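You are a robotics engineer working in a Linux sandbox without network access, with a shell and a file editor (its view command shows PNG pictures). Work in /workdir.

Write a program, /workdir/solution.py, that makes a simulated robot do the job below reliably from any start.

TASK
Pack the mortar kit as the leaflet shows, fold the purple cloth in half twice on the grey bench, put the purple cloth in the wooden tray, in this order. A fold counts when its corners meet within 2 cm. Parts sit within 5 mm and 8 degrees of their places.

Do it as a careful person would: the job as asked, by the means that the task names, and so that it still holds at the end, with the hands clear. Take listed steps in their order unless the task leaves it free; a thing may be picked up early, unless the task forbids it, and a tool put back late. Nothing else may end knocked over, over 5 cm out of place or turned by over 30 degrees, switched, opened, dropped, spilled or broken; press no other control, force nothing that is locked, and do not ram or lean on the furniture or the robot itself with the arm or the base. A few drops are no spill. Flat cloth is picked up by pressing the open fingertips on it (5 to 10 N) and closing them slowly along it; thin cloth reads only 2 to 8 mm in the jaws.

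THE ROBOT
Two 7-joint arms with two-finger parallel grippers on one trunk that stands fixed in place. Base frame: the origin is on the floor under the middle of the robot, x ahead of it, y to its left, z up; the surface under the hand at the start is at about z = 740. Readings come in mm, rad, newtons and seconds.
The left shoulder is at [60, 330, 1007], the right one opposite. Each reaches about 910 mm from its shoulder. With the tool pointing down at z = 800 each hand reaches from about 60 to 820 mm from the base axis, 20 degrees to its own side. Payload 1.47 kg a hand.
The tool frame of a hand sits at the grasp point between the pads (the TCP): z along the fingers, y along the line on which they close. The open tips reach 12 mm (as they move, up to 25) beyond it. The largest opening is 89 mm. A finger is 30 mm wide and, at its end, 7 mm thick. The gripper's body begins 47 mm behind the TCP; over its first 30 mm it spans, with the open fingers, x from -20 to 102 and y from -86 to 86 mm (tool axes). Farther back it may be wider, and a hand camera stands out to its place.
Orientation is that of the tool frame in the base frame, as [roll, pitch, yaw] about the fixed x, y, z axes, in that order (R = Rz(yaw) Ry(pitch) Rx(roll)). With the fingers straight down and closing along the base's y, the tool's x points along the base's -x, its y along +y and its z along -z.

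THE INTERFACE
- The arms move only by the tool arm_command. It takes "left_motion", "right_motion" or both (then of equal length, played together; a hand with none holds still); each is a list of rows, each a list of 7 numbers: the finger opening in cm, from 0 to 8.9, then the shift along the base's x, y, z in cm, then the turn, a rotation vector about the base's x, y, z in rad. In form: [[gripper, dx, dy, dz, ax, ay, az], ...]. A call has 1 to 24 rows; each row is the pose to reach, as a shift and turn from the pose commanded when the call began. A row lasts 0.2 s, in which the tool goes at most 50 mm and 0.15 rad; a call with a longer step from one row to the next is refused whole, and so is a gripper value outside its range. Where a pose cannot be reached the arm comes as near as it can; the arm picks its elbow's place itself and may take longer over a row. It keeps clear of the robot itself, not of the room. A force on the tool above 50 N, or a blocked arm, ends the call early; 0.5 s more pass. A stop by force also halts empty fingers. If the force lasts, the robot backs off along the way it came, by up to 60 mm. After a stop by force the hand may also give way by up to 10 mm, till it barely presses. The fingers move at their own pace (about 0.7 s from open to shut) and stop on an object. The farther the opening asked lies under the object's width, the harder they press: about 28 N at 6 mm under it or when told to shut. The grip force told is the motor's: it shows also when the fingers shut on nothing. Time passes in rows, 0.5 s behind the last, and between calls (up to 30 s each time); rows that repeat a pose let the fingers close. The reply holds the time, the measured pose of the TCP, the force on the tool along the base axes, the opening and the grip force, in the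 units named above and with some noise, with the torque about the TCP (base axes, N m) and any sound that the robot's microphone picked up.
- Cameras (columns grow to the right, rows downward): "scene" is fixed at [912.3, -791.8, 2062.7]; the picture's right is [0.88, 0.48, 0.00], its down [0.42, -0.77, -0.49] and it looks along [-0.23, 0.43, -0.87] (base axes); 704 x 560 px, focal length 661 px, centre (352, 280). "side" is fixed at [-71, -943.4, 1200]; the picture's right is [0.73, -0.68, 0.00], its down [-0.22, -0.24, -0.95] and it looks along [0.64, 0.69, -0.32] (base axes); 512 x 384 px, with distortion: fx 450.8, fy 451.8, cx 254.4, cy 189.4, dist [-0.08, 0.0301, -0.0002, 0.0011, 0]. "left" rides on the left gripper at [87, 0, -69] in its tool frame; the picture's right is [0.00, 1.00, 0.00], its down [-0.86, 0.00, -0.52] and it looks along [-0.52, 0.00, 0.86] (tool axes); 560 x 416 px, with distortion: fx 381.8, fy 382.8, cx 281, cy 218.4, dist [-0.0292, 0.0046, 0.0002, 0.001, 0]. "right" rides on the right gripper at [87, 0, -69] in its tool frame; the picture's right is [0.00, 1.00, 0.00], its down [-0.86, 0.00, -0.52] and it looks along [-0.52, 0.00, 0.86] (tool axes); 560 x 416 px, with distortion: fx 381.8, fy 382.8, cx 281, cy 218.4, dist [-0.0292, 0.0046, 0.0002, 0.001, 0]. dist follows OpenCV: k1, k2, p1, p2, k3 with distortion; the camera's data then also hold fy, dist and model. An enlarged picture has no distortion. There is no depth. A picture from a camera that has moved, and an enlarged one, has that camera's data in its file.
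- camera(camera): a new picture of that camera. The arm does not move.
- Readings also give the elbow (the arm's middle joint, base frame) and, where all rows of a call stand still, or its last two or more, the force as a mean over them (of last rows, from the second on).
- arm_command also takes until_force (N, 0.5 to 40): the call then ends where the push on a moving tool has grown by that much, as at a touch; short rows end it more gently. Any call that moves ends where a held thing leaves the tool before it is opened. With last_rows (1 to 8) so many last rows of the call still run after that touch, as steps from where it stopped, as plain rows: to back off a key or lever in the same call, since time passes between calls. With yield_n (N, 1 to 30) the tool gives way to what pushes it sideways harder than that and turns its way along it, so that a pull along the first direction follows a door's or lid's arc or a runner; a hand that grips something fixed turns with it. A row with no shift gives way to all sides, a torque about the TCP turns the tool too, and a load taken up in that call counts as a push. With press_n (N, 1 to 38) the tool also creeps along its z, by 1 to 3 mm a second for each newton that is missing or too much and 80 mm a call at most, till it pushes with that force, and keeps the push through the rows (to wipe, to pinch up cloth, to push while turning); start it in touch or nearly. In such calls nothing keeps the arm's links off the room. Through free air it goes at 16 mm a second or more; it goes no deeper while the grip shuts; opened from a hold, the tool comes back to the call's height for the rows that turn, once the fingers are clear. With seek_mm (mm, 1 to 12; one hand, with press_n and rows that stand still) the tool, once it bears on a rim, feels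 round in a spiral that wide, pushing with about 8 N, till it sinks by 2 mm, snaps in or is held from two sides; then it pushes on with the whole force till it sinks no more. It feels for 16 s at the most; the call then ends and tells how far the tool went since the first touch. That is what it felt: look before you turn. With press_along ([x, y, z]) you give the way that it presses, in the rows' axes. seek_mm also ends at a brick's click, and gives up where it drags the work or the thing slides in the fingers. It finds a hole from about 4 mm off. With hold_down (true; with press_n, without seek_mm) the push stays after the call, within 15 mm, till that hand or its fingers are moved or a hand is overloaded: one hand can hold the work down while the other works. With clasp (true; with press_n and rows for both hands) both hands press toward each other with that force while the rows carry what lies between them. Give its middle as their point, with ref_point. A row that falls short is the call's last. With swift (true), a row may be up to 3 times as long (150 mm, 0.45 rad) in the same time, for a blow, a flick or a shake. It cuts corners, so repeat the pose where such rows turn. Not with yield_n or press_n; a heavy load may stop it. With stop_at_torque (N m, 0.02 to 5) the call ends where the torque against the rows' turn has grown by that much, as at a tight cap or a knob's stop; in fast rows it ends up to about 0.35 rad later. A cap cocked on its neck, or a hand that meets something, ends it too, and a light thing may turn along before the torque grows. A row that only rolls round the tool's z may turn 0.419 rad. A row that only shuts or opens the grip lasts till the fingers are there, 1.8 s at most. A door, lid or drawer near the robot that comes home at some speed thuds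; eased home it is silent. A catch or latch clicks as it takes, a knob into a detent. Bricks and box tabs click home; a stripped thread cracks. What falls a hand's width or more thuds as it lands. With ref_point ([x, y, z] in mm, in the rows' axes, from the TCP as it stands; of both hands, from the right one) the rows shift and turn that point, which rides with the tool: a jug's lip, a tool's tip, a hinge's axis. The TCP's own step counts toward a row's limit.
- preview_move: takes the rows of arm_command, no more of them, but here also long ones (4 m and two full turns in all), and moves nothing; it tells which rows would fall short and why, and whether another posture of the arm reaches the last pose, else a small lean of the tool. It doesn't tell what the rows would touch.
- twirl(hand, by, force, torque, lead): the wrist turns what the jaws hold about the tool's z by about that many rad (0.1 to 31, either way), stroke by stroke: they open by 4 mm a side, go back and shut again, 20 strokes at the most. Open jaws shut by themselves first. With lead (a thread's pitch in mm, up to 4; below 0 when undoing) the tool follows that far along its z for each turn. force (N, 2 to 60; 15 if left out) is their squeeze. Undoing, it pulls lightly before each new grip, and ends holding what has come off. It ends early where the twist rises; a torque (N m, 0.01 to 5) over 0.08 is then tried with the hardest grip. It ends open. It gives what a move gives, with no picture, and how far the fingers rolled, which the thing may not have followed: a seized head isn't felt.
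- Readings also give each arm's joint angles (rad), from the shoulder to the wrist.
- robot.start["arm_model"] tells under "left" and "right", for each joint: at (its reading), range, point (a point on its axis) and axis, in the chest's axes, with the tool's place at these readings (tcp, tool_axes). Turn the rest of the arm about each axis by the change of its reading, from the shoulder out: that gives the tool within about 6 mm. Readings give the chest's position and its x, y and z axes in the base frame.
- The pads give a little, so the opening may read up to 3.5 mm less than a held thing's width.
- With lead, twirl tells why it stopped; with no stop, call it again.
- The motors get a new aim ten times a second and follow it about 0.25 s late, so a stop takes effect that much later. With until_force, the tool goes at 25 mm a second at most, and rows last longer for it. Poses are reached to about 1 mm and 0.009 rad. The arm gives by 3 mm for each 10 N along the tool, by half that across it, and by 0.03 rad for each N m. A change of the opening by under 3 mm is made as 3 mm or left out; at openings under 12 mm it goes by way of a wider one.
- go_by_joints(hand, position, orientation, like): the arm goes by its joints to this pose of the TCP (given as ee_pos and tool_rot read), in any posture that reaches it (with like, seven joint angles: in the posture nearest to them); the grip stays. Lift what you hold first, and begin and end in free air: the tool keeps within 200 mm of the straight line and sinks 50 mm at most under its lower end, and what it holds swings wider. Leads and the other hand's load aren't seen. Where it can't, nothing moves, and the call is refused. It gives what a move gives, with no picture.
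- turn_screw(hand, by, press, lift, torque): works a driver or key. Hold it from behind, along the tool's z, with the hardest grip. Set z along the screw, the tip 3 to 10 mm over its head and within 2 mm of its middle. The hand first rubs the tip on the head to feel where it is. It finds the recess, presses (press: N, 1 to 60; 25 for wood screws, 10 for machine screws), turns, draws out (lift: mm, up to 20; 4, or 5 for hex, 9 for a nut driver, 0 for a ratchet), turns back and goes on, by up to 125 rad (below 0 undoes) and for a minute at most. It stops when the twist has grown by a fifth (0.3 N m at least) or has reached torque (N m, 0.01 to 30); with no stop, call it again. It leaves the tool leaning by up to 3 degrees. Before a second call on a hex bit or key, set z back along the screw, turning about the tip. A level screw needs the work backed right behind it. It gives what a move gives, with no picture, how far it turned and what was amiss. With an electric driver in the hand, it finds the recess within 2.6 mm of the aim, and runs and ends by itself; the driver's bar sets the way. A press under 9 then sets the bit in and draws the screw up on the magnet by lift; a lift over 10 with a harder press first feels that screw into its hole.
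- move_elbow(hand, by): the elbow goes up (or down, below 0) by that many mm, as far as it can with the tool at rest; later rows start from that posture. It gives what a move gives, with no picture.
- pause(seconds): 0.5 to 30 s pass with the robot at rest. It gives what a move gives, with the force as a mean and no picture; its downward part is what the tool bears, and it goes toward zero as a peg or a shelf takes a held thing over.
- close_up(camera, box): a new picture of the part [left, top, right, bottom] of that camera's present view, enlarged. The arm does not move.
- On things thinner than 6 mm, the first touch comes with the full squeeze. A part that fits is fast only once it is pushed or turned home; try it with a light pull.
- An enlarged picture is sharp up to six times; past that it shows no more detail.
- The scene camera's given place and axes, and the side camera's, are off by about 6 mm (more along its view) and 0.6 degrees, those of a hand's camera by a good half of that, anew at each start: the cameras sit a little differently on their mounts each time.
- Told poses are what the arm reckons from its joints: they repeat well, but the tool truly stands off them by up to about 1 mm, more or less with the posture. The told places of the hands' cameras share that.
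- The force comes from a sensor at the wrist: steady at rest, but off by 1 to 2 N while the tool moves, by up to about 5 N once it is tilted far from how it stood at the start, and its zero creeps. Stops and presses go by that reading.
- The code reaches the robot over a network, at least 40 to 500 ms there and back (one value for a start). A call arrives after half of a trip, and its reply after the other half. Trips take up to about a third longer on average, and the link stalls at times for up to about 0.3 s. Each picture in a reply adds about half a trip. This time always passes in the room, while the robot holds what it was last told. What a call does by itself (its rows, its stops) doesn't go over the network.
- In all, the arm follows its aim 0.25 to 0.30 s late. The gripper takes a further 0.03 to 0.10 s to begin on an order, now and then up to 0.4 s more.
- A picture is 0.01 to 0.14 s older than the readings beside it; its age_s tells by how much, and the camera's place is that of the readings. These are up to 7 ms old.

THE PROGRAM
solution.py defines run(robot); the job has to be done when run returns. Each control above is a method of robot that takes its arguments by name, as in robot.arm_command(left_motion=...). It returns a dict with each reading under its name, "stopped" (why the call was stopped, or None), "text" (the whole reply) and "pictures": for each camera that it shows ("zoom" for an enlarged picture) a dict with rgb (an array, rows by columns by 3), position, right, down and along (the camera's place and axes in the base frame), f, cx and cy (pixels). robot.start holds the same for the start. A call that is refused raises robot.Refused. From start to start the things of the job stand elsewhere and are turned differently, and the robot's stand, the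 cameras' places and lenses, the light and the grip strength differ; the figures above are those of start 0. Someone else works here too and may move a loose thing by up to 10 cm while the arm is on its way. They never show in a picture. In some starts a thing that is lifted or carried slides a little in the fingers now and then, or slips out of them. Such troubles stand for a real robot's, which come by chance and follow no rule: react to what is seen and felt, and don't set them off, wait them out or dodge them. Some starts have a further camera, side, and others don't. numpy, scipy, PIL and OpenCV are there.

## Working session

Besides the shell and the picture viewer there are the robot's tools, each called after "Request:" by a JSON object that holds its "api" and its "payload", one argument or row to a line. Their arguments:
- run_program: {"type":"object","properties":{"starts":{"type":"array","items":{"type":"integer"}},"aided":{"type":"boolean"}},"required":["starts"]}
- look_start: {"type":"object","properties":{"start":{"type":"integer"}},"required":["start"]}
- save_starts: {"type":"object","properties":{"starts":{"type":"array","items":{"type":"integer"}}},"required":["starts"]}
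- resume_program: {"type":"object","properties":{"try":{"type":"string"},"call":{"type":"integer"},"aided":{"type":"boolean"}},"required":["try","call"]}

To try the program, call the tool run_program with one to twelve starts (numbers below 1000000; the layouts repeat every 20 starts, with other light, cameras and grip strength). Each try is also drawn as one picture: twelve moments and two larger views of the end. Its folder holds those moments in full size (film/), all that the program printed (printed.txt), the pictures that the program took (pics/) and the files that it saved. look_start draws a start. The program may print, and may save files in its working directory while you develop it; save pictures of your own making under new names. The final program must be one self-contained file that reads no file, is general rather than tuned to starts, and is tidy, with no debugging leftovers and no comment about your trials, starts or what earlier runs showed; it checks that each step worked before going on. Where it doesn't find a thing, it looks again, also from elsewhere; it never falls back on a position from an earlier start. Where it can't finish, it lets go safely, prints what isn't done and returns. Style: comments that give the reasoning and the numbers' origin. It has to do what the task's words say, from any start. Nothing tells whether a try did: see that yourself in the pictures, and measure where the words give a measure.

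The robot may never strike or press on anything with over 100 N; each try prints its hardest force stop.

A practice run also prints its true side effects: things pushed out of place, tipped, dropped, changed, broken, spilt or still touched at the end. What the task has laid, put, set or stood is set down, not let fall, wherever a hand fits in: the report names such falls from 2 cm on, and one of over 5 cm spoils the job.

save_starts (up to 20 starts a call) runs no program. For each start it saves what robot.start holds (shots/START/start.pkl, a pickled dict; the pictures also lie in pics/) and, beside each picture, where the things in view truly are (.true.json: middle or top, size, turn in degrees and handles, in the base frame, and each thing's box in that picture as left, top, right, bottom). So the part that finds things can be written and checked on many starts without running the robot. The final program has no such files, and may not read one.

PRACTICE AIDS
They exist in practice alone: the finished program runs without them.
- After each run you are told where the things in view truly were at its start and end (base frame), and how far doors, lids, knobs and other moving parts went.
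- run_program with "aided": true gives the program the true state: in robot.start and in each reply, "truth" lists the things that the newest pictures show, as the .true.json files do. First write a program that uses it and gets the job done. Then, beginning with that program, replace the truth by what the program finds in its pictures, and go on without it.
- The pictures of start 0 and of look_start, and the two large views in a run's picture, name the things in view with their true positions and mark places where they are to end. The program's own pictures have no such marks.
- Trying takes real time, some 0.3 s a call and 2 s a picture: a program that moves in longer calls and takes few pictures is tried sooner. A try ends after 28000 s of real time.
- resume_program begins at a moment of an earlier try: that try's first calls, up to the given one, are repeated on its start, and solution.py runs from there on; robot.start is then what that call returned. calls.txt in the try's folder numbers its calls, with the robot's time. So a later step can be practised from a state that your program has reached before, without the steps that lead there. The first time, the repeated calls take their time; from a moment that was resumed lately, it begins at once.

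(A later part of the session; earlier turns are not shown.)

Request:
{"api": "run_program", "payload": {
  "starts": [12],
  "aided": true
}}

```text
start 12: the program ran to its end; ended at 32 s after 29 calls; force stops 0; side effects: none; picture: runs/003_start12/film.png
truly, at the start (base frame, mm): brass mortar middle [585.0, 513.0, 762.0], turned 56.0 degrees; cup sieve middle [554.0, 341.0, 754.0], turned 91.0 degrees; knobbed cover middle [540.0, 223.0, 754.0], turned 62.0 degrees; brass pestle middle [431.0, 375.0, 751.0], turned -65.0 degrees; small brush middle [423.0, 216.0, 747.0], turned 9.0 degrees; powder scoop middle [458.0, 86.0, 748.0], turned -91.0 degrees; purple cloth middle [676.0, -19.0, 741.0], its own corners [[524.0, -201.0, 741.0], [807.0, -208.0, 741.0], [822.0, 155.0, 741.0], [539.0, 162.0, 741.0]], 100% lying open; grey bench top [720.0, 0.0, 740.0], turned -90.0 degrees; wipe tray top [681.0, -400.0, 745.0], turned -93.0 degrees; kit board middle [687.0, 328.0, 754.0], turned -90.0 degrees
truly, at the end (base frame, mm): brass mortar middle [585.0, 513.0, 762.0], turned 56.0 degrees; cup sieve middle [554.0, 341.0, 754.0], turned 91.0 degrees; knobbed cover middle [540.0, 223.0, 754.0], turned 62.0 degrees; brass pestle middle [431.0, 375.0, 751.0], turned -65.0 degrees; small brush middle [423.0, 216.0, 747.0], turned 9.0 degrees; powder scoop middle [458.0, 86.0, 748.0], turned -91.0 degrees; purple cloth middle [676.0, -19.0, 741.0], its own corners [[524.0, -201.0, 741.0], [807.0, -208.0, 741.0], [822.0, 155.0, 741.0], [539.0, 162.0, 741.0]], 100% lying open; grey bench top [720.0, 0.0, 740.0], turned -90.0 degrees; wipe tray top [681.0, -400.0, 745.0], turned -93.0 degrees; kit board middle [687.0, 328.0, 754.0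], turned -90.0 degrees; kit leaflet middle [928.0, 290.0, 873.0], turned -93.0 degrees; wooden tray middle [681.0, -400.0, 755.0], turned -93.0 degrees
[400, -450, 1050] [399.8, -450.4, 1049.6] [0.709, -0.639, -0.787, 2.175, -0.436, 1.459, -3.061] None
[623.73079943 513.         887.9820133 ] [609.4, 494.7, 900.0] [2.548, -1.332, -1.569, 0.642, -1.388, 2.271, -3.056] None
[592.73079943 341.         879.9820133 ] [592.5, 342.0, 880.1] [2.532, -1.401, -1.478, 1.026, -1.199, 2.218, -2.597] None
[578.73079943 223.         879.9820133 ] [578.8, 221.9, 880.1] [2.681, -1.417, -1.468, 1.077, -1.11, 2.152, -2.37] None
[469.73079943 375.         876.9820133 ] [469.7, 374.8, 877.2] [2.051, -1.524, -1.337, 1.714, -1.093, 2.21, -2.335] None
[461.73079943 216.         872.9820133 ] [461.9, 216.5, 872.9] [2.332, -1.524, -1.372, 1.728, -1.002, 2.059, -2.046] None
[496.73079943  86.         873.9820133 ] [497.1, 86.0, 873.8] [2.738, -1.475, -1.428, 1.384, -1.007, 1.993, -2.002] None
[725.73079943 328.         879.9820133 ] [626.8, 224.1, 878.3] [3.067, -1.374, -1.634, 0.414, -1.206, 2.224, -2.702] None
[504.01665017 513.         865.98672776] [504.4, 512.6, 865.3] [1.22, -1.665, -1.377, 2.377, -1.681, 1.4, -2.69] None
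[473.01665017 341.         857.98672776] [472.3, 341.2, 857.9] [1.422, -1.599, -1.361, 2.642, -1.737, 1.445, -2.21] None
[459.01665017 223.         857.98672776] [458.6, 223.0, 858.3] [1.789, -1.513, -1.339, 2.632, -1.744, 1.513, -1.85] None
[350.01665017 375.         854.98672776] [350.7, 374.1, 855.2] [0.77, -1.686, -1.297, 3.033, -1.569, 1.382, -2.471] None
[342.01665017 216.         850.98672776] [341.5, 216.1, 850.7] [1.55, -1.398, -1.173, 2.972, -1.567, 1.408, -1.689] None
[377.01665017  86.         851.98672776] [377.6, 87.0, 852.0] [2.222, -1.155, -1.34, 2.602, -1.576, 1.388, -1.372] None
[606.01665017 328.         857.98672776] [605.6, 328.7, 857.6] [1.81, -1.344, -1.513, 2.178, -1.686, 1.218, -2.222] None
```

```bash
cd /workdir; python3 -c "
import cv2,numpy as np
for t in (0,55):
    I=[cv2.resize(cv2.imread(f'runs/003_start12/{n}{t}.png'),(560,414)) for n in 'mortar sieve cover pestle brush scoop'.split()]
    cv2.imwrite(f'my/parts{t}.png',np.vstack([np.hstack(I[:3]),np.hstack(I[3:])]))
I=[cv2.resize(cv2.imread(f'runs/003_start12/board{t}.png'),(560,414)) for t in (0,55)]
cv2.imwrite('my/b.png',np.hstack(I))"
```

```text
(no output)
```

View /workdir/my/parts0.png

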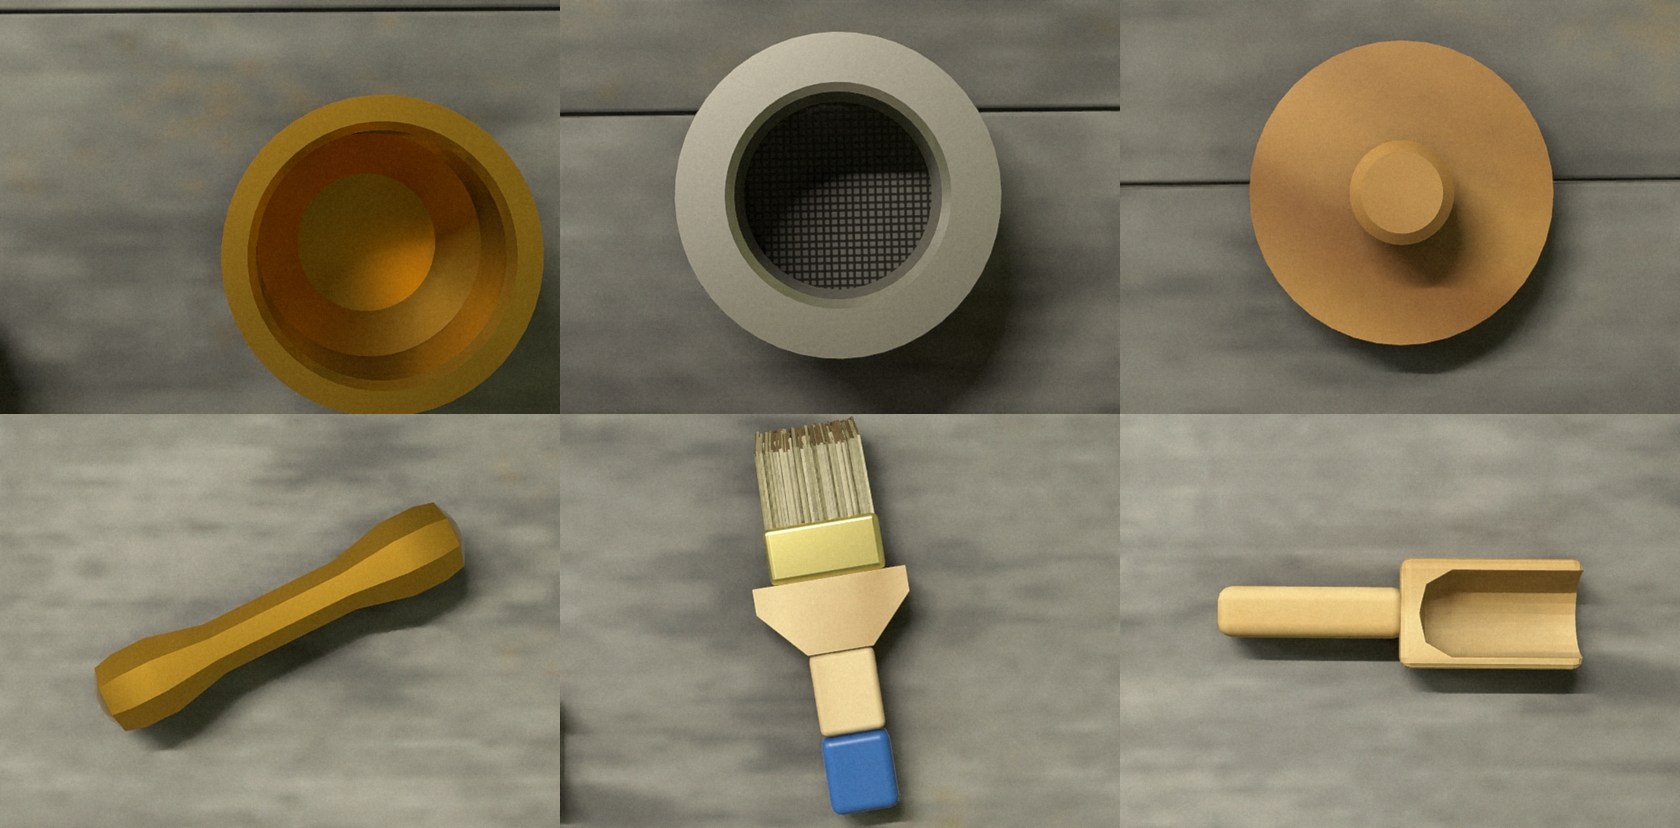

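View /workdir/my/parts55.png

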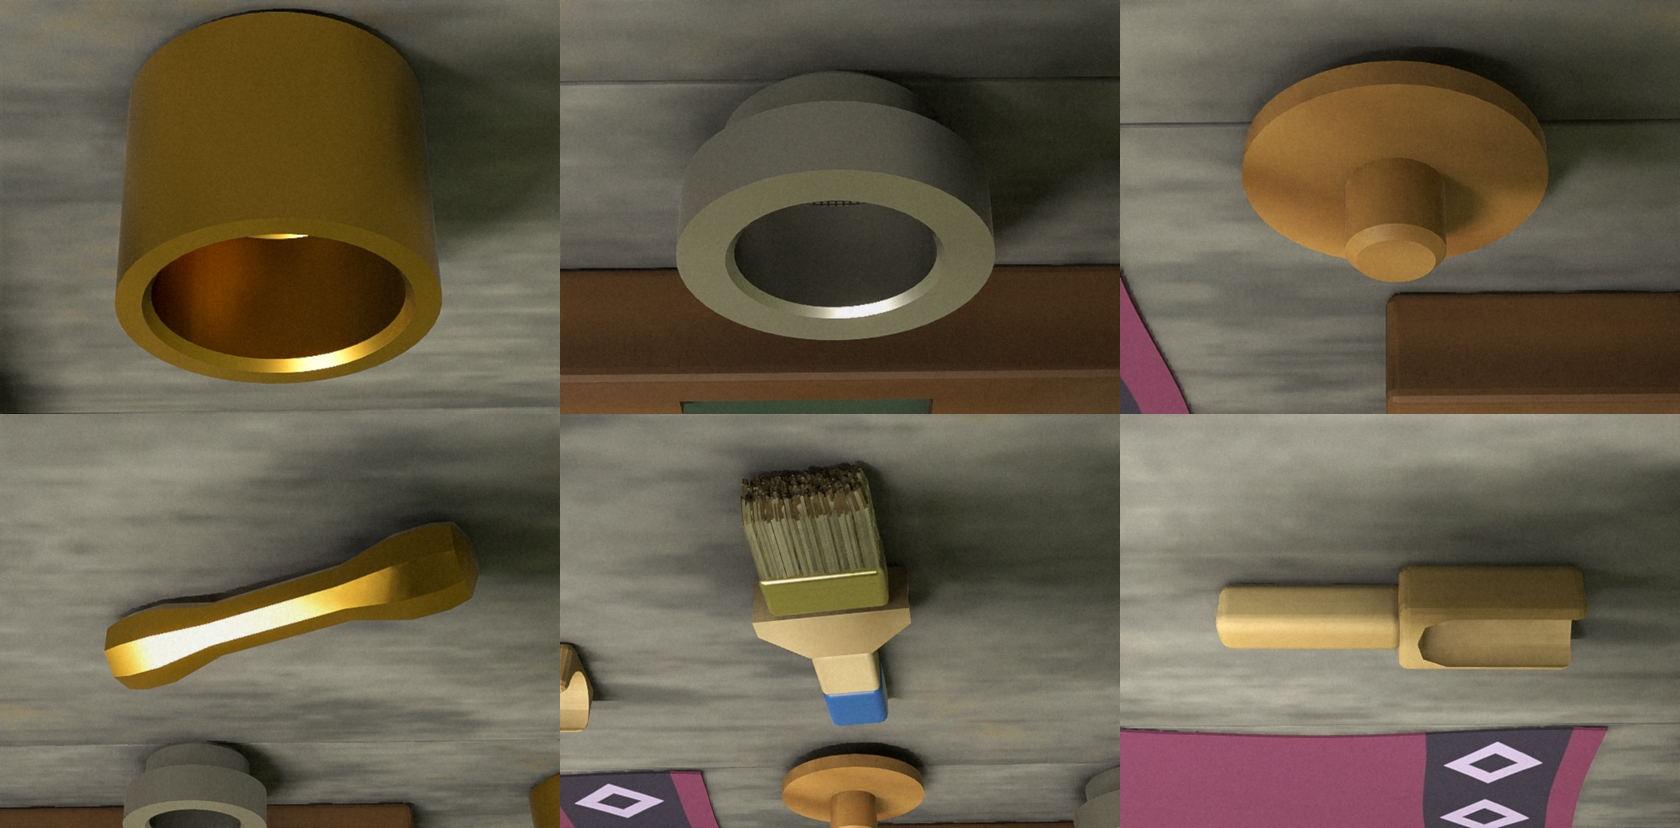

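View /workdir/my/b.png

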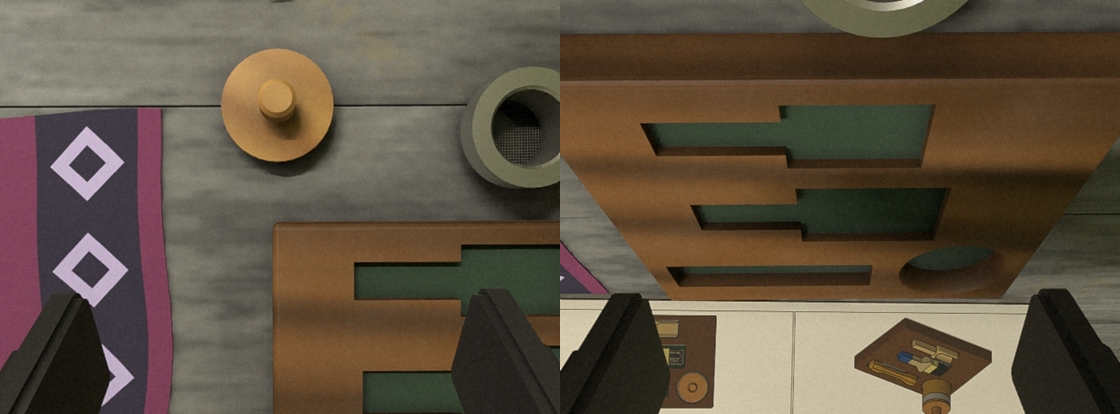

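```bash
mkdir -p /workdir/src /workdir/exp; cd /workdir; cat > exp/base.py <<'E'
import numpy as np, cv2, pickle, time
from scipy.spatial.transform import Rotation as Rot
def tool(yaw,pitch=0.0,roll=0.0):
    # yaw: azimuth of the camera side; pitch>0 leans the fingers toward the camera side
    return Rot.from_euler('z',yaw,degrees=True)*Rot.from_euler('x',180,degrees=True)*Rot.from_euler('yx',[pitch,roll],degrees=True)
class Rig:
    def __init__(s,robot):
        s.robot=robot; s.st=robot.start; s.open={'left':88.8,'right':88.8}
        s.yaw={'left':-180.,'right':180.}; s.pitch={'left':0.,'right':0.}; s.roll={'left':0.,'right':0.}
        for h in s.yaw:
            if 'arm_model' not in s.st:
                R=s.R(h).as_matrix(); y=np.degrees(np.arctan2(R[1,0],R[0,0])); s.yaw[h]=y
                w=s.st[h+'_gripper_width']; s.open[h]=w if s.st[h+'_grasp_force']<5 else 0
        s.n=0
    def p(s,h): return np.array(s.st[h+'_ee_pos'])
    def R(s,h): return Rot.from_euler('xyz',s.st[h+'_tool_rot'])
    def path(s,paths,**kw):
        # paths: hand -> list of (pos,R,open) one per row
        base={h:(s.p(h),s.R(h)) for h in paths}
        n=len(next(iter(paths.values())))
        for i in range(0,n,24):
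            a={}
            for h,P in paths.items():
                p0,R0=base[h]
                a[h+'_motion']=[[float(np.clip(o/10,0,8.9)),*((np.array(p)-p0)/10),*(R*R0.inv()).as_rotvec()] for p,R,o in P[i:i+24]]
                base[h]=(np.array(P[i:i+24][-1][0]),P[i:i+24][-1][1]); s.open[h]=P[i:i+24][-1][2]
            s.st=s.robot.arm_command(**a,**kw); s.n+=1
            if s.st['stopped']:
                print('STOP',s.st['stopped']); break
        return s.st
    def go(s,step=40,rows=1,kw={},**T):
        # T: hand=dict(p=,yaw=,pitch=,roll=,open=)
        A={};n=rows
        for h,t in T.items():
            a=np.r_[s.p(h),s.yaw[h],s.pitch[h],s.roll[h],s.open[h]]
            b=np.r_[t.get('p',a[:3])+np.array(t.get('d',[0,0,0])),t.get('yaw',a[3]),t.get('pitch',a[4]),t.get('roll',a[5]),t.get('open',a[6])]
            n=max(n,int(np.linalg.norm(b[:3]-a[:3])/step)+1,int(np.linalg.norm(b[3:6]-a[3:6])/7.3)+1)
            A[h]=(a,b); s.yaw[h],s.pitch[h],s.roll[h]=b[3:6]
        P={h:[(v[:3],tool(*v[3:6]),v[6]) for v in np.linspace(a,b,n+1)[1:]] for h,(a,b) in A.items()}
        return s.path(P,**kw)
    def say(s,tag,*H):
        for h in H or ('left','right'):
            t=s.st; print(f"[{s.n}] {tag} {h} p={t[h+'_ee_pos']} F={t[h+'_force']} w={t[h+'_gripper_width']} g={t[h+'_grasp_force']} q={np.round(t[h+'_joint angles'],2).tolist()} t={t['t']}")
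    def shot(s,name,cam='scene',box=None):
        r=s.robot.camera(camera=cam) if box is None else s.robot.close_up(camera=cam,box=[int(b) for b in box]); s.n+=1
        p=next(iter(r['pictures'].values())); cv2.imwrite(name+'.png',p['rgb'][:,:,::-1])
        s.T={t['name']:t for t in r.get('truth',[])}
        return p
E
cat > exp/e1.py <<'E'
def run(robot):
    g=Rig(robot)
    g.go(left=dict(p=[400,200,1000],yaw=-90),right=dict(p=[400,-250,950],yaw=90)); g.say('a')
    g.go(right=dict(p=[420,-200,800]));g.say('b','right')
    for d in ([0,0,0],[1,0,0],[0,1,0],[.5,0,0],[-.5,0,0],[0,0,.5],[0,-2,0],[0,0,0]):
        g.go(right=dict(d=d));g.say(str(d),'right')
    for w in (89,75,60,45,30,20,12,0):
        g.go(right=dict(p=[420,-200,775],open=w),rows=4)
        g.go(right=dict(p=[420,-200,745]),step=2,kw=dict(until_force=3)); g.say('touch %d'%w,'right')
        if w==89: print(g.st['text'])
        g.st=robot.pause(seconds=.5); g.say('rest','right')
        g.go(right=dict(d=[0,0,0]),rows=6,kw=dict(press_n=8)); g.say('press','right')
        if w==89: print(g.st['text'])
        g.go(right=dict(d=[0,0,10]));g.say('up','right')
E
cat exp/base.py exp/e1.py > solution.py
```

```text
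(no output)
```

Request:
{"api": "run_program", "payload": {
  "starts": [12],
  "aided": true
}}

```text
start 12: the program ran to its end; ended at 75 s after 50 calls; force stops 0; side effects: none; picture: runs/004_start12/film.png
truly, at the start (base frame, mm): brass mortar middle [585.0, 513.0, 762.0], turned 56.0 degrees; cup sieve middle [554.0, 341.0, 754.0], turned 91.0 degrees; knobbed cover middle [540.0, 223.0, 754.0], turned 62.0 degrees; brass pestle middle [431.0, 375.0, 751.0], turned -65.0 degrees; small brush middle [423.0, 216.0, 747.0], turned 9.0 degrees; powder scoop middle [458.0, 86.0, 748.0], turned -91.0 degrees; purple cloth middle [676.0, -19.0, 741.0], its own corners [[524.0, -201.0, 741.0], [807.0, -208.0, 741.0], [822.0, 155.0, 741.0], [539.0, 162.0, 741.0]], 100% lying open; grey bench top [720.0, 0.0, 740.0], turned -90.0 degrees; wipe tray top [681.0, -400.0, 745.0], turned -93.0 degrees; kit board middle [687.0, 328.0, 754.0], turned -90.0 degrees
truly, at the end (base frame, mm): brass mortar middle [585.0, 513.0, 762.0], turned 56.0 degrees; cup sieve middle [554.0, 341.0, 754.0], turned 91.0 degrees; knobbed cover middle [540.0, 223.0, 754.0], turned 62.0 degrees; brass pestle middle [431.0, 375.0, 751.0], turned -65.0 degrees; small brush middle [423.0, 216.0, 747.0], turned 9.0 degrees; powder scoop middle [458.0, 86.0, 748.0], turned -91.0 degrees; purple cloth middle [676.0, -19.0, 741.0], its own corners [[524.0, -201.0, 741.0], [807.0, -208.0, 741.0], [822.0, 155.0, 741.0], [539.0, 162.0, 741.0]], 100% lying open; grey bench top [720.0, 0.0, 740.0], turned -90.0 degrees; wipe tray top [681.0, -400.0, 745.0], turned -93.0 degrees; wooden tray middle [681.0, -400.0, 755.0], turned -93.0 degrees; kit board middle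 [687.0, 328.0, 754.0], turned -90.0 degrees
65.0] F=[0.0, 0.0, 0.4] w=29.9 g=0.0 q=[0.28, 0.14, 0.06, 2.57, -0.03, 0.44, -1.2] t=47.6
[28] rest right p=[420.9, -200.1, 765.0] F=[0.1, 0.2, 0.4] w=29.9 g=0.0 q=[0.28, 0.14, 0.06, 2.56, -0.03, 0.44, -1.2] t=48.8
[29] press right p=[421.3, -200.1, 764.9] F=[-1.3, -1.6, 8.8] w=30.4 g=1.2 q=[0.28, 0.14, 0.06, 2.57, -0.02, 0.43, -1.22] t=50.6
[30] up right p=[419.9, -200.4, 771.0] F=[-0.2, 0.1, -0.2] w=29.9 g=0.0 q=[0.28, 0.12, 0.07, 2.57, -0.02, 0.45, -1.22] t=51.5
STOP stopped in row 7 (right hand): the force on the tool changed by as much as was asked; the commanded pose now lies on the row's line, as far along as the tool got
[32] touch 20 right p=[419.9, -199.4, 765.2] F=[-0.1, 0.1, 0.3] w=19.6 g=0.0 q=[0.28, 0.14, 0.07, 2.57, -0.02, 0.44, -1.21] t=55.0
[32] rest right p=[419.9, -199.4, 765.2] F=[0.0, 0.0, 0.1] w=20.1 g=0.1 q=[0.28, 0.14, 0.07, 2.57, -0.02, 0.44, -1.21] t=56.0
[33] press right p=[420.2, -199.3, 765.1] F=[-1.6, -0.4, 6.8] w=20.1 g=0.0 q=[0.28, 0.14, 0.07, 2.57, -0.02, 0.44, -1.2] t=57.9
[34] up right p=[419.7, -199.7, 772.0] F=[-0.1, 0.2, -0.3] w=20.1 g=0.0 q=[0.28, 0.12, 0.07, 2.57, -0.02, 0.46, -1.21] t=58.7
STOP stopped in row 7 (right hand): the force on the tool changed by as much as was asked; the commanded pose now lies on the row's line, as far along as the tool got
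[36] touch 12 right p=[420.8, -200.5, 765.0] F=[-0.4, 0.2, 0.1] w=10.9 g=0.1 q=[0.27, 0.14, 0.07, 2.57, -0.02, 0.44, -1.2] t=62.8
[36] rest right p=[420.9, -200.4, 765.0] F=[0.0, 0.3, 0.0] w=10.9 g=0.0 q=[0.27, 0.14, 0.07, 2.57, -0.02, 0.44, -1.2] t=63.9
[37] press right p=[420.9, -200.4, 765.0] F=[-1.2, 0.2, 6.3] w=10.9 g=0.3 q=[0.27, 0.14, 0.07, 2.57, -0.02, 0.43, -1.21] t=65.7
[38] up right p=[419.7, -200.1, 771.4] F=[-0.1, 0.5, -0.2] w=10.9 g=0.1 q=[0.27, 0.12, 0.07, 2.57, -0.02, 0.46, -1.21] t=66.6
STOP stopped in row 8 (right hand): the force on the tool changed by as much as was asked; the commanded pose now lies on the row's line, as far along as the tool got
[40] touch 0 right p=[420.6, -199.8, 764.3] F=[0.1, 0.2, -0.2] w=0.0 g=20.2 q=[0.27, 0.14, 0.07, 2.57, -0.02, 0.44, -1.2] t=70.8
[40] rest right p=[420.5, -199.8, 764.2] F=[0.1, 0.2, -0.2] w=0.0 g=20.0 q=[0.27, 0.14, 0.07, 2.57, -0.02, 0.44, -1.2] t=71.8
[41] press right p=[420.7, -199.7, 764.2] F=[-3.0, -1.0, 7.6] w=0.0 g=20.7 q=[0.27, 0.14, 0.07, 2.57, -0.02, 0.44, -1.21] t=73.7
[42] up right p=[420.2, -200.0, 770.5] F=[-0.2, 0.1, 0.0] w=0.0 g=20.5 q=[0.27, 0.12, 0.08, 2.57, -0.02, 0.45, -1.21] t=74.5
```

```bash
cd /workdir; cat $(ls -d runs/* | tail -1)/printed.txt | grep -v -E "^(left_|chest|right_(ee|tool|joint|elb|mom))" | cut -c1-200
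```

```text
[1] a left p=[399.6, 200.1, 1000.0] F=[-0.1, -0.1, 0.4] w=88.7 g=0.1 q=[1.09, -0.48, -0.62, 2.31, -0.29, 1.25, -0.95] t=3.2
[1] a right p=[399.6, -250.3, 950.3] F=[0.3, 0.3, -0.3] w=88.7 g=0.0 q=[0.25, -0.39, -0.02, 2.48, -0.01, 1.05, -1.33] t=3.2
[2] b right p=[420.7, -199.6, 799.7] F=[0.5, 0.0, 0.1] w=88.7 g=0.0 q=[0.3, 0.04, 0.04, 2.55, 0.0, 0.56, -1.23] t=4.7
[3] [0, 0, 0] right p=[419.7, -199.6, 799.2] F=[-0.1, 0.2, -0.1] w=88.7 g=0.0 q=[0.3, 0.03, 0.04, 2.57, -0.01, 0.54, -1.21] t=5.5
[4] [1, 0, 0] right p=[421.8, -200.0, 799.7] F=[0.2, 0.3, -0.1] w=88.7 g=0.1 q=[0.3, 0.04, 0.04, 2.55, 0.0, 0.56, -1.23] t=6.4
[5] [0, 1, 0] right p=[421.1, -198.4, 799.7] F=[0.1, 0.1, 0.1] w=88.7 g=0.2 q=[0.3, 0.04, 0.05, 2.56, -0.01, 0.55, -1.21] t=7.3
[6] [0.5, 0, 0] right p=[422.4, -199.3, 800.2] F=[0.1, 0.0, -0.1] w=88.7 g=0.0 q=[0.3, 0.04, 0.04, 2.55, 0.0, 0.56, -1.23] t=8.1
[7] [-0.5, 0, 0] right p=[420.9, -198.1, 799.5] F=[0.0, 0.2, -0.1] w=88.7 g=0.0 q=[0.3, 0.04, 0.05, 2.56, -0.01, 0.55, -1.21] t=9.0
[8] [0, 0, 0.5] right p=[422.1, -198.4, 799.8] F=[-0.2, 0.1, -0.2] w=88.7 g=0.0 q=[0.3, 0.04, 0.04, 2.55, 0.0, 0.56, -1.23] t=9.8
[9] [0, -2, 0] right p=[421.0, -200.8, 799.7] F=[0.0, 0.3, -0.4] w=88.7 g=0.0 q=[0.3, 0.03, 0.04, 2.56, -0.01, 0.54, -1.22] t=10.7
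[10] [0, 0, 0] right p=[421.9, -200.5, 800.3] F=[-0.2, 0.2, -0.5] w=88.7 g=0.1 q=[0.3, 0.04, 0.04, 2.55, 0.0, 0.56, -1.24] t=11.5
STOP stopped in row 14 (right hand): the force on the tool changed by as much as was asked; the commanded pose now lies on the row's line, as far along as the tool got
[12] touch 89 right p=[420.0, -200.1, 752.2] F=[0.2, 0.0, 0.5] w=88.7 g=0.1 q=[0.3, 0.18, 0.04, 2.57, -0.02, 0.39, -1.2] t=16.3
t: 16.3
right_force: [0.2, 0.0, 0.5]
right_gripper_width: 88.7
right_grasp_force: 0.1
right joints allow a turn about the tool's z of: [5.061, -2.618]
stopped in row 14 (right hand): the force on the tool changed by as much as was asked; the commanded pose now lies on the row's line, as far along as the tool got
[12] rest right p=[420.0, -200.1, 752.2] F=[0.2, 0.2, 0.5] w=88.7 g=0.0 q=[0.3, 0.18, 0.04, 2.57, -0.02, 0.39, -1.2] t=17.4
[13] press right p=[420.3, -200.1, 752.0] F=[-2.3, -1.1, 7.8] w=89.2 g=0.4 q=[0.3, 0.18, 0.04, 2.57, -0.02, 0.39, -1.21] t=19.2
t: 19.2
right_force: [-2.3, -1.1, 7.8]
right_mean force: [-2.66, -1.21, 8.75]
right_gripper_width: 89.2
right_grasp_force: 0.4
right joints allow a turn about the tool's z of: [5.061, -2.618]
[14] up right p=[419.3, -200.1, 759.4] F=[0.1, 0.3, -0.2] w=88.7 g=0.2 q=[0.3, 0.16, 0.05, 2.57, -0.02, 0.42, -1.22] t=20.1
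STOP stopped in row 12 (right hand): the force on the tool changed by as much as was asked; the commanded pose now lies on the row's line, as far along as the tool got
[16] touch 75 right p=[420.2, -199.8, 757.0] F=[0.4, -0.1, 0.4] w=75.1 g=0.1 q=[0.29, 0.16, 0.05, 2.57, -0.02, 0.41, -1.21] t=24.5
[16] rest right p=[420.2, -199.8, 757.0] F=[0.3, -0.2, 0.3] w=75.1 g=0.1 q=[0.29, 0.16, 0.05, 2.57, -0.02, 0.41, -1.21] t=25.6
[17] press right p=[421.4, -199.3, 757.2] F=[-0.2, 0.2, 3.3] w=74.8 g=0.4 q=[0.29, 0.17, 0.05, 2.57, -0.02, 0.41, -1.21] t=28.0
[18] up right p=[420.2, -199.9, 765.3] F=[0.1, 0.0, -0.4] w=74.8 g=0.1 q=[0.29, 0.14, 0.06, 2.57, -0.02, 0.44, -1.22] t=28.8
STOP stopped in row 10 (right hand): the force on the tool changed by as much as was asked; the commanded pose now lies on the row's line, as far along as the tool got
[20] touch 60 right p=[420.3, -200.3, 761.4] F=[-0.5, 0.2, 0.3] w=59.7 g=0.1 q=[0.29, 0.15, 0.06, 2.57, -0.02, 0.43, -1.21] t=32.8
[20] rest right p=[420.3, -200.3, 761.4] F=[-0.6, 0.2, 0.4] w=59.7 g=0.0 q=[0.29, 0.15, 0.06, 2.57, -0.02, 0.43, -1.21] t=33.9
[21] press right p=[421.2, -200.2, 761.1] F=[-2.0, -0.2, 7.2] w=60.0 g=1.7 q=[0.28, 0.16, 0.06, 2.57, -0.02, 0.42, -1.22] t=35.8
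[22] up right p=[419.8, -200.6, 767.0] F=[-0.2, 0.1, -0.3] w=59.7 g=0.0 q=[0.28, 0.13, 0.06, 2.57, -0.02, 0.44, -1.22] t=36.6
STOP stopped in row 8 (right hand): the force on the tool changed by as much as was asked; the commanded pose now lies on the row's line, as far along as the tool got
[24] touch 45 right p=[420.6, -199.4, 763.6] F=[0.0, 0.1, 0.2] w=44.4 g=0.1 q=[0.28, 0.15, 0.06, 2.56, -0.02, 0.44, -1.2] t=40.3
[24] rest right p=[420.7, -199.4, 763.6] F=[-0.1, 0.1, 0.3] w=44.4 g=0.1 q=[0.28, 0.15, 0.06, 2.56, -0.02, 0.44, -1.2] t=41.4
[25] press right p=[421.4, -199.1, 763.5] F=[-2.0, -0.2, 9.0] w=45.2 g=1.9 q=[0.28, 0.15, 0.06, 2.56, -0.02, 0.43, -1.21] t=43.2
[26] up right p=[420.1, -199.7, 769.8] F=[0.0, 0.0, -0.2] w=44.4 g=0.1 q=[0.28, 0.12, 0.06, 2.57, -0.02, 0.44, -1.22] t=44.1
STOP stopped in row 7 (right hand): the force on the tool changed by as much as was asked; the commanded pose now lies on the row's line, as far along as the tool got
[28] touch 30 right p=[420.8, -200.2, 765.0] F=[0.0, 0.0, 0.4] w=29.9 g=0.0 q=[0.28, 0.14, 0.06, 2.57, -0.03, 0.44, -1.2] t=47.6
[28] rest right p=[420.9, -200.1, 765.0] F=[0.1, 0.2, 0.4] w=29.9 g=0.0 q=[0.28, 0.14, 0.06, 2.56, -0.03, 0.44, -1.2] t=48.8
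[29] press right p=[421.3, -200.1, 764.9] F=[-1.3, -1.6, 8.8] w=30.4 g=1.2 q=[0.28, 0.14, 0.06, 2.57, -0.02, 0.43, -1.22] t=50.6
[30] up right p=[419.9, -200.4, 771.0] F=[-0.2, 0.1, -0.2] w=29.9 g=0.0 q=[0.28, 0.12, 0.07, 2.57, -0.02, 0.45, -1.22] t=51.5
STOP stopped in row 7 (right hand): the force on the tool changed by as much as was asked; the commanded pose now lies on the row's line, as far along as the tool got
[32] touch 20 right p=[419.9, -199.4, 765.2] F=[-0.1, 0.1, 0.3] w=19.6 g=0.0 q=[0.28, 0.14, 0.07, 2.57, -0.02, 0.44, -1.21] t=55.0
[32] rest right p=[419.9, -199.4, 765.2] F=[0.0, 0.0, 0.1] w=20.1 g=0.1 q=[0.28, 0.14, 0.07, 2.57, -0.02, 0.44, -1.21] t=56.0
[33] press right p=[420.2, -199.3, 765.1] F=[-1.6, -0.4, 6.8] w=20.1 g=0.0 q=[0.28, 0.14, 0.07, 2.57, -0.02, 0.44, -1.2] t=57.9
[34] up right p=[419.7, -199.7, 772.0] F=[-0.1, 0.2, -0.3] w=20.1 g=0.0 q=[0.28, 0.12, 0.07, 2.57, -0.02, 0.46, -1.21] t=58.7
STOP stopped in row 7 (right hand): the force on the tool changed by as much as was asked; the commanded pose now lies on the row's line, as far along as the tool got
[36] touch 12 right p=[420.8, -200.5, 765.0] F=[-0.4, 0.2, 0.1] w=10.9 g=0.1 q=[0.27, 0.14, 0.07, 2.57, -0.02, 0.44, -1.2] t=62.8
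[36] rest right p=[420.9, -200.4, 765.0] F=[0.0, 0.3, 0.0] w=10.9 g=0.0 q=[0.27, 0.14, 0.07, 2.57, -0.02, 0.44, -1.2] t=63.9
[37] press right p=[420.9, -200.4, 765.0] F=[-1.2, 0.2, 6.3] w=10.9 g=0.3 q=[0.27, 0.14, 0.07, 2.57, -0.02, 0.43, -1.21] t=65.7
[38] up right p=[419.7, -200.1, 771.4] F=[-0.1, 0.5, -0.2] w=10.9 g=0.1 q=[0.27, 0.12, 0.07, 2.57, -0.02, 0.46, -1.21] t=66.6
STOP stopped in row 8 (right hand): the force on the tool changed by as much as was asked; the commanded pose now lies on the row's line, as far along as the tool got
[40] touch 0 right p=[420.6, -199.8, 764.3] F=[0.1, 0.2, -0.2] w=0.0 g=20.2 q=[0.27, 0.14, 0.07, 2.57, -0.02, 0.44, -1.2] t=70.8
[40] rest right p=[420.5, -199.8, 764.2] F=[0.1, 0.2, -0.2] w=0.0 g=20.0 q=[0.27, 0.14, 0.07, 2.57, -0.02, 0.44, -1.2] t=71.8
[41] press right p=[420.7, -199.7, 764.2] F=[-3.0, -1.0, 7.6] w=0.0 g=20.7 q=[0.27, 0.14, 0.07, 2.57, -0.02, 0.44, -1.21] t=73.7
[42] up right p=[420.2, -200.0, 770.5] F=[-0.2, 0.1, 0.0] w=0.0 g=20.5 q=[0.27, 0.12, 0.08, 2.57, -0.02, 0.45, -1.21] t=74.5
```

```bash
cd /workdir
python3 - <<'E'
s=open('exp/base.py').read()
s=s.replace("class Rig:","def log(*a):\n    with open('log.txt','a') as f: print(*a,file=f)\nclass Rig:").replace("print('STOP',s.st['stopped'])","log('STOP',s.st['stopped'][:90])").replace('t=s.st; print(','t=s.st; log(')
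s+='''
    def corners(s,tag='',cam='scene',box=None):
        s.shot(tag,cam,box); c=s.T['purple cloth']; C=np.array(c['own_corners']); log(tag,C.astype(int).tolist(),'top',c['top_z'],'open',c.get('lies_open'),{k:v for k,v in c.items() if k not in('name','centre','corners','top_z','own_corners','lies_open','box')}); return C
    def pinch(s,hands,w,force=7,n=10):
        for h in hands:
            s.go(step=2,kw=dict(until_force=3),**{h:dict(d=[0,0,-20])})
        s.say('touch',*hands)
        s.path({h:[(s.p(h),s.R(h),o) for o in [w]*4+list(np.linspace(w,0,n))+[0]*3] for h in hands},press_n=force)
        s.say('pinched',*hands)
def proj(p,X):
    d=np.array(X,float)-p['position']; z=d@p['along']
    return np.stack([p['cx']+p['f']*(d@p['right'])/z,p['cy']+p['f']*(d@p['down'])/z],-1)
def boxof(p,X,m=20):
    u=proj(p,X); c=(u.min(0)+u.max(0))/2; h=max((u.max(0)-u.min(0))/2/[1.257,1])+m
    H,W=p['rgb'].shape[:2]
    return [max(0,c[0]-h*1.257),max(0,c[1]-h),min(W,c[0]+h*1.257),min(H,c[1]+h)]
'''
open('exp/base.py','w').write(s)
E
cat > exp/e2.py <<'E'
def run(robot):
    g=Rig(robot); sc=robot.start['pictures']['scene']
    C=g.corners('c0'); box=boxof(sc,np.r_[C,C+[0,0,100]])
    ex=(C[1]-C[0])/np.linalg.norm(C[1]-C[0]); ey=(C[3]-C[0])/np.linalg.norm(C[3]-C[0])
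    a=np.degrees(np.arctan2(ex[1],ex[0]))
    W=40
    off={'right':-ex*18+ey*30,'left':-ex*18-ey*30}
    P={'right':C[1]+off['right'],'left':C[2]+off['left']}
    Y={'right':180+a,'left':-180+a}
    g.go(**{h:dict(p=[*P[h][:2],860],yaw=Y[h],open=W) for h in P})
    g.go(**{h:dict(p=[*P[h][:2],775]) for h in P}); g.say('above')
    g.pinch(list(P),W)
    g.corners('c1',box=box); g.shot('l1','left')
    Q={'right':C[0]+ex*18+ey*30,'left':C[3]+ex*18-ey*30}
    def pt(h,t):
        s=(1-np.cos(np.pi*t))/2
        p=P[h]*(1-s)+Q[h]*s; p[2]=766+100*np.sin(np.pi*t)+12*t
        return (p,tool(Y[h],-30*t),0)
    for k,(t0,t1) in enumerate([(0,.25),(.25,.5),(.5,.75),(.75,1)]):
        g.path({h:[pt(h,t) for t in np.linspace(t0,t1,7)[1:]] for h in P}); g.say('arc')
        g.corners('c2%d'%k,box=box); g.shot('l2%d'%k,'left')
    for h in P: g.pitch[h]=-30
    g.go(rows=4,**{h:dict(open=30) for h in P})
    g.corners('c3',box=box)
    g.go(**{h:dict(d=[-30,0,60]) for h in P})
    g.go(**{h:dict(d=[-60,0,100],pitch=0) for h in P})
    g.corners('c4',box=box); g.shot('l4','left')
E
cat exp/base.py exp/e2.py > solution.py
cat > my/mont.py <<'E'
import sys,glob,cv2,numpy as np
# mont.py cols width name1 name2 ... (in the last run, or run given by RUN env) -> my/m.png
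import os
run=os.environ.get('RUN') or sorted(glob.glob('/workdir/runs/*'))[-1]
cols=int(sys.argv[1]); W=int(sys.argv[2]); H=int(W*.77); I=[]
for n in sys.argv[3:]:
    for f in sorted(glob.glob(n if n.startswith('/') else f'{run}/{n}.png')):
        im=cv2.imread(f); s=min(W/im.shape[1],H/im.shape[0]); im=cv2.resize(im,None,fx=s,fy=s,interpolation=cv2.INTER_AREA)
        o=np.zeros((H,W,3),np.uint8); o[:im.shape[0],:im.shape[1]]=im[:H,:W]
        cv2.putText(o,os.path.basename(f)[:-4],(5,18),0,.6,(0,255,255),2); I.append(o)
while len(I)%cols: I.append(np.zeros((H,W,3),np.uint8))
cv2.imwrite('/workdir/my/m.png',np.vstack([np.hstack(I[i:i+cols]) for i in range(0,len(I),cols)]))
E
```

```text
(no output)
```

Request:
{"api": "run_program", "payload": {
  "starts": [7],
  "aided": true
}}

```text
start 7: the program crashed; ended at 28 s after 15 calls; force stops 0; side effects: wipe cloth is still touched; picture: runs/005_start7/film.png
truly, at the start (base frame, mm): brass mortar middle [309.0, 228.0, 762.0], turned 92.0 degrees; cup sieve middle [442.0, 260.0, 754.0], turned 84.0 degrees; knobbed cover middle [431.0, 102.0, 754.0], turned -87.0 degrees; brass pestle middle [436.0, 386.0, 751.0], turned 132.0 degrees; small brush middle [330.0, 129.0, 747.0], turned 37.0 degrees; powder scoop middle [330.0, -78.0, 748.0], turned 135.0 degrees; purple cloth middle [565.0, -119.0, 741.0], its own corners [[407.0, -295.0, 741.0], [689.0, -313.0, 741.0], [717.0, 50.0, 741.0], [434.0, 67.0, 741.0]], 100% lying open; grey bench top [620.0, -100.0, 740.0], turned -90.0 degrees; wipe tray top [501.0, -491.0, 745.0], turned -64.0 degrees; kit board middle [587.0, 228.0, 754.0], turned -90.0 degrees; wooden tray middle [501.0, -491.0, 755.0], turned -64.0 degrees
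truly, at the end (base frame, mm): brass mortar middle [309.0, 228.0, 762.0], turned 92.0 degrees; cup sieve middle [442.0, 260.0, 754.0], turned 84.0 degrees; knobbed cover middle [431.0, 102.0, 754.0], turned -87.0 degrees; brass pestle middle [436.0, 386.0, 751.0], turned 132.0 degrees; small brush middle [330.0, 129.0, 747.0], turned 37.0 degrees; powder scoop middle [330.0, -78.0, 748.0], turned 135.0 degrees; purple cloth middle [561.0, -85.0, 754.0], its own corners [[443.0, -285.0, 741.0], [684.0, -207.0, 741.0], [658.0, 44.0, 821.0], [425.0, 79.0, 741.0]], 82% lying open; grey bench top [620.0, -100.0, 740.0], turned -90.0 degrees; wipe tray top [501.0, -491.0, 745.0], turned -64.0 degrees; kit board middle [587.0, 228.0, 754.0], turned -90.0 degrees; kit leaflet middle [836.0, 179.0, 873.0], turned -87.0 degrees; wooden tray middle [501.0, -491.0, 755.0], turned -64.0 degrees
Traceback (most recent call last):
  File "solution.py", line 86, in run
    g.path({h:[pt(h,t) for t in np.linspace(t0,t1,7)[1:]] for h in P}); g.say('arc')
    ~~~~~~^^^^^^^^^^^^^^^^^^^^^^^^^^^^^^^^^^^^^^^^^^^^^^^^^^^^^^^^^^^^
  File "solution.py", line 29, in path
    s.st=s.robot.arm_command(**a,**kw); s.n+=1
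         ~~~~~~~~~~~~~~~~~~~^^^^^^^^^^
Refused: row 1 steps farther than a row can; nothing moved
```

```bash
cd /workdir; cat $(ls -d runs/* | tail -1)/log.txt | cut -c1-170; python3 my/mont.py 4 400 c1 'c2?' c3 c4 l1 l21 l23 l4
```

```text
c0 [[407, -295, 741], [689, -313, 741], [717, 50, 741], [434, 67, 741]] top 742.0 open 1.0 {}
[3] above left p=[695.6, 21.3, 774.5] F=[0.1, -0.1, 0.0] w=39.6 g=0.1 q=[0.53, 1.12, -0.18, 0.88, 0.18, 1.16, -2.83] t=5.1
[3] above right p=[673.5, -281.4, 775.4] F=[-0.2, -0.3, 0.3] w=40.0 g=0.0 q=[0.15, 0.72, -0.09, 1.57, 0.08, 0.85, -3.04] t=5.1
STOP stopped in row 8 (right hand): the force on the tool changed by as much as was asked; the 
STOP stopped in row 9 (left hand): the force on the tool changed by as much as was asked; the c
[5] touch right p=[674.1, -281.9, 766.0] F=[0.0, 0.1, 0.4] w=40.0 g=0.0 q=[0.04, 0.74, 0.04, 1.58, -0.04, 0.82, -2.98] t=10.1
[5] touch left p=[696.5, 21.2, 766.1] F=[0.1, 0.0, 1.2] w=39.6 g=0.2 q=[0.53, 1.13, -0.18, 0.87, 0.18, 1.14, -2.83] t=10.1
[6] pinched right p=[675.7, -272.5, 767.0] F=[0.1, 8.3, 7.2] w=6.4 g=7.0 q=[0.04, 0.74, 0.06, 1.58, -0.03, 0.82, -2.98] t=20.8
[6] pinched left p=[695.2, 11.8, 766.5] F=[-1.6, -7.5, 7.6] w=4.4 g=5.1 q=[0.54, 1.14, -0.16, 0.86, 0.18, 1.14, -2.81] t=20.8
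c1 [[414, -297, 741], [693, -288, 741], [716, 24, 741], [442, 66, 741]] top 755.0 open 0.98 {}
[9] arc left p=[656.8, 17.6, 833.5] F=[-0.9, -15.2, 0.0] w=6.8 g=11.0 q=[0.63, 0.76, -0.19, 1.38, 0.12, 0.9, -2.78] t=23.8
[9] arc right p=[635.7, -274.6, 834.2] F=[0.7, 15.1, 0.5] w=7.6 g=10.9 q=[0.04, 0.44, 0.06, 1.9, -0.06, 0.69, -2.95] t=23.8
c20 [[414, -297, 741], [663, -280, 800], [681, 17, 793], [439, 66, 741]] top 822.0 open 0.86 {}
STOP stopped in row 3 (right hand): the held thing left the tool; the commanded pose is now the
[12] arc left p=[630.2, 39.9, 858.9] F=[0.0, -0.3, 0.0] w=2.4 g=27.8 q=[0.7, 0.58, -0.24, 1.61, 0.04, 0.8, -2.72] t=26.3
[12] arc right p=[602.1, -292.4, 860.4] F=[0.2, 0.0, 0.2] w=0.0 g=22.9 q=[0.04, 0.26, 0.04, 2.1, -0.1, 0.6, -2.9] t=26.3
c21 [[443, -285, 741], [684, -207, 741], [658, 45, 821], [425, 79, 741]] top 850.0 open 0.82 {}
```

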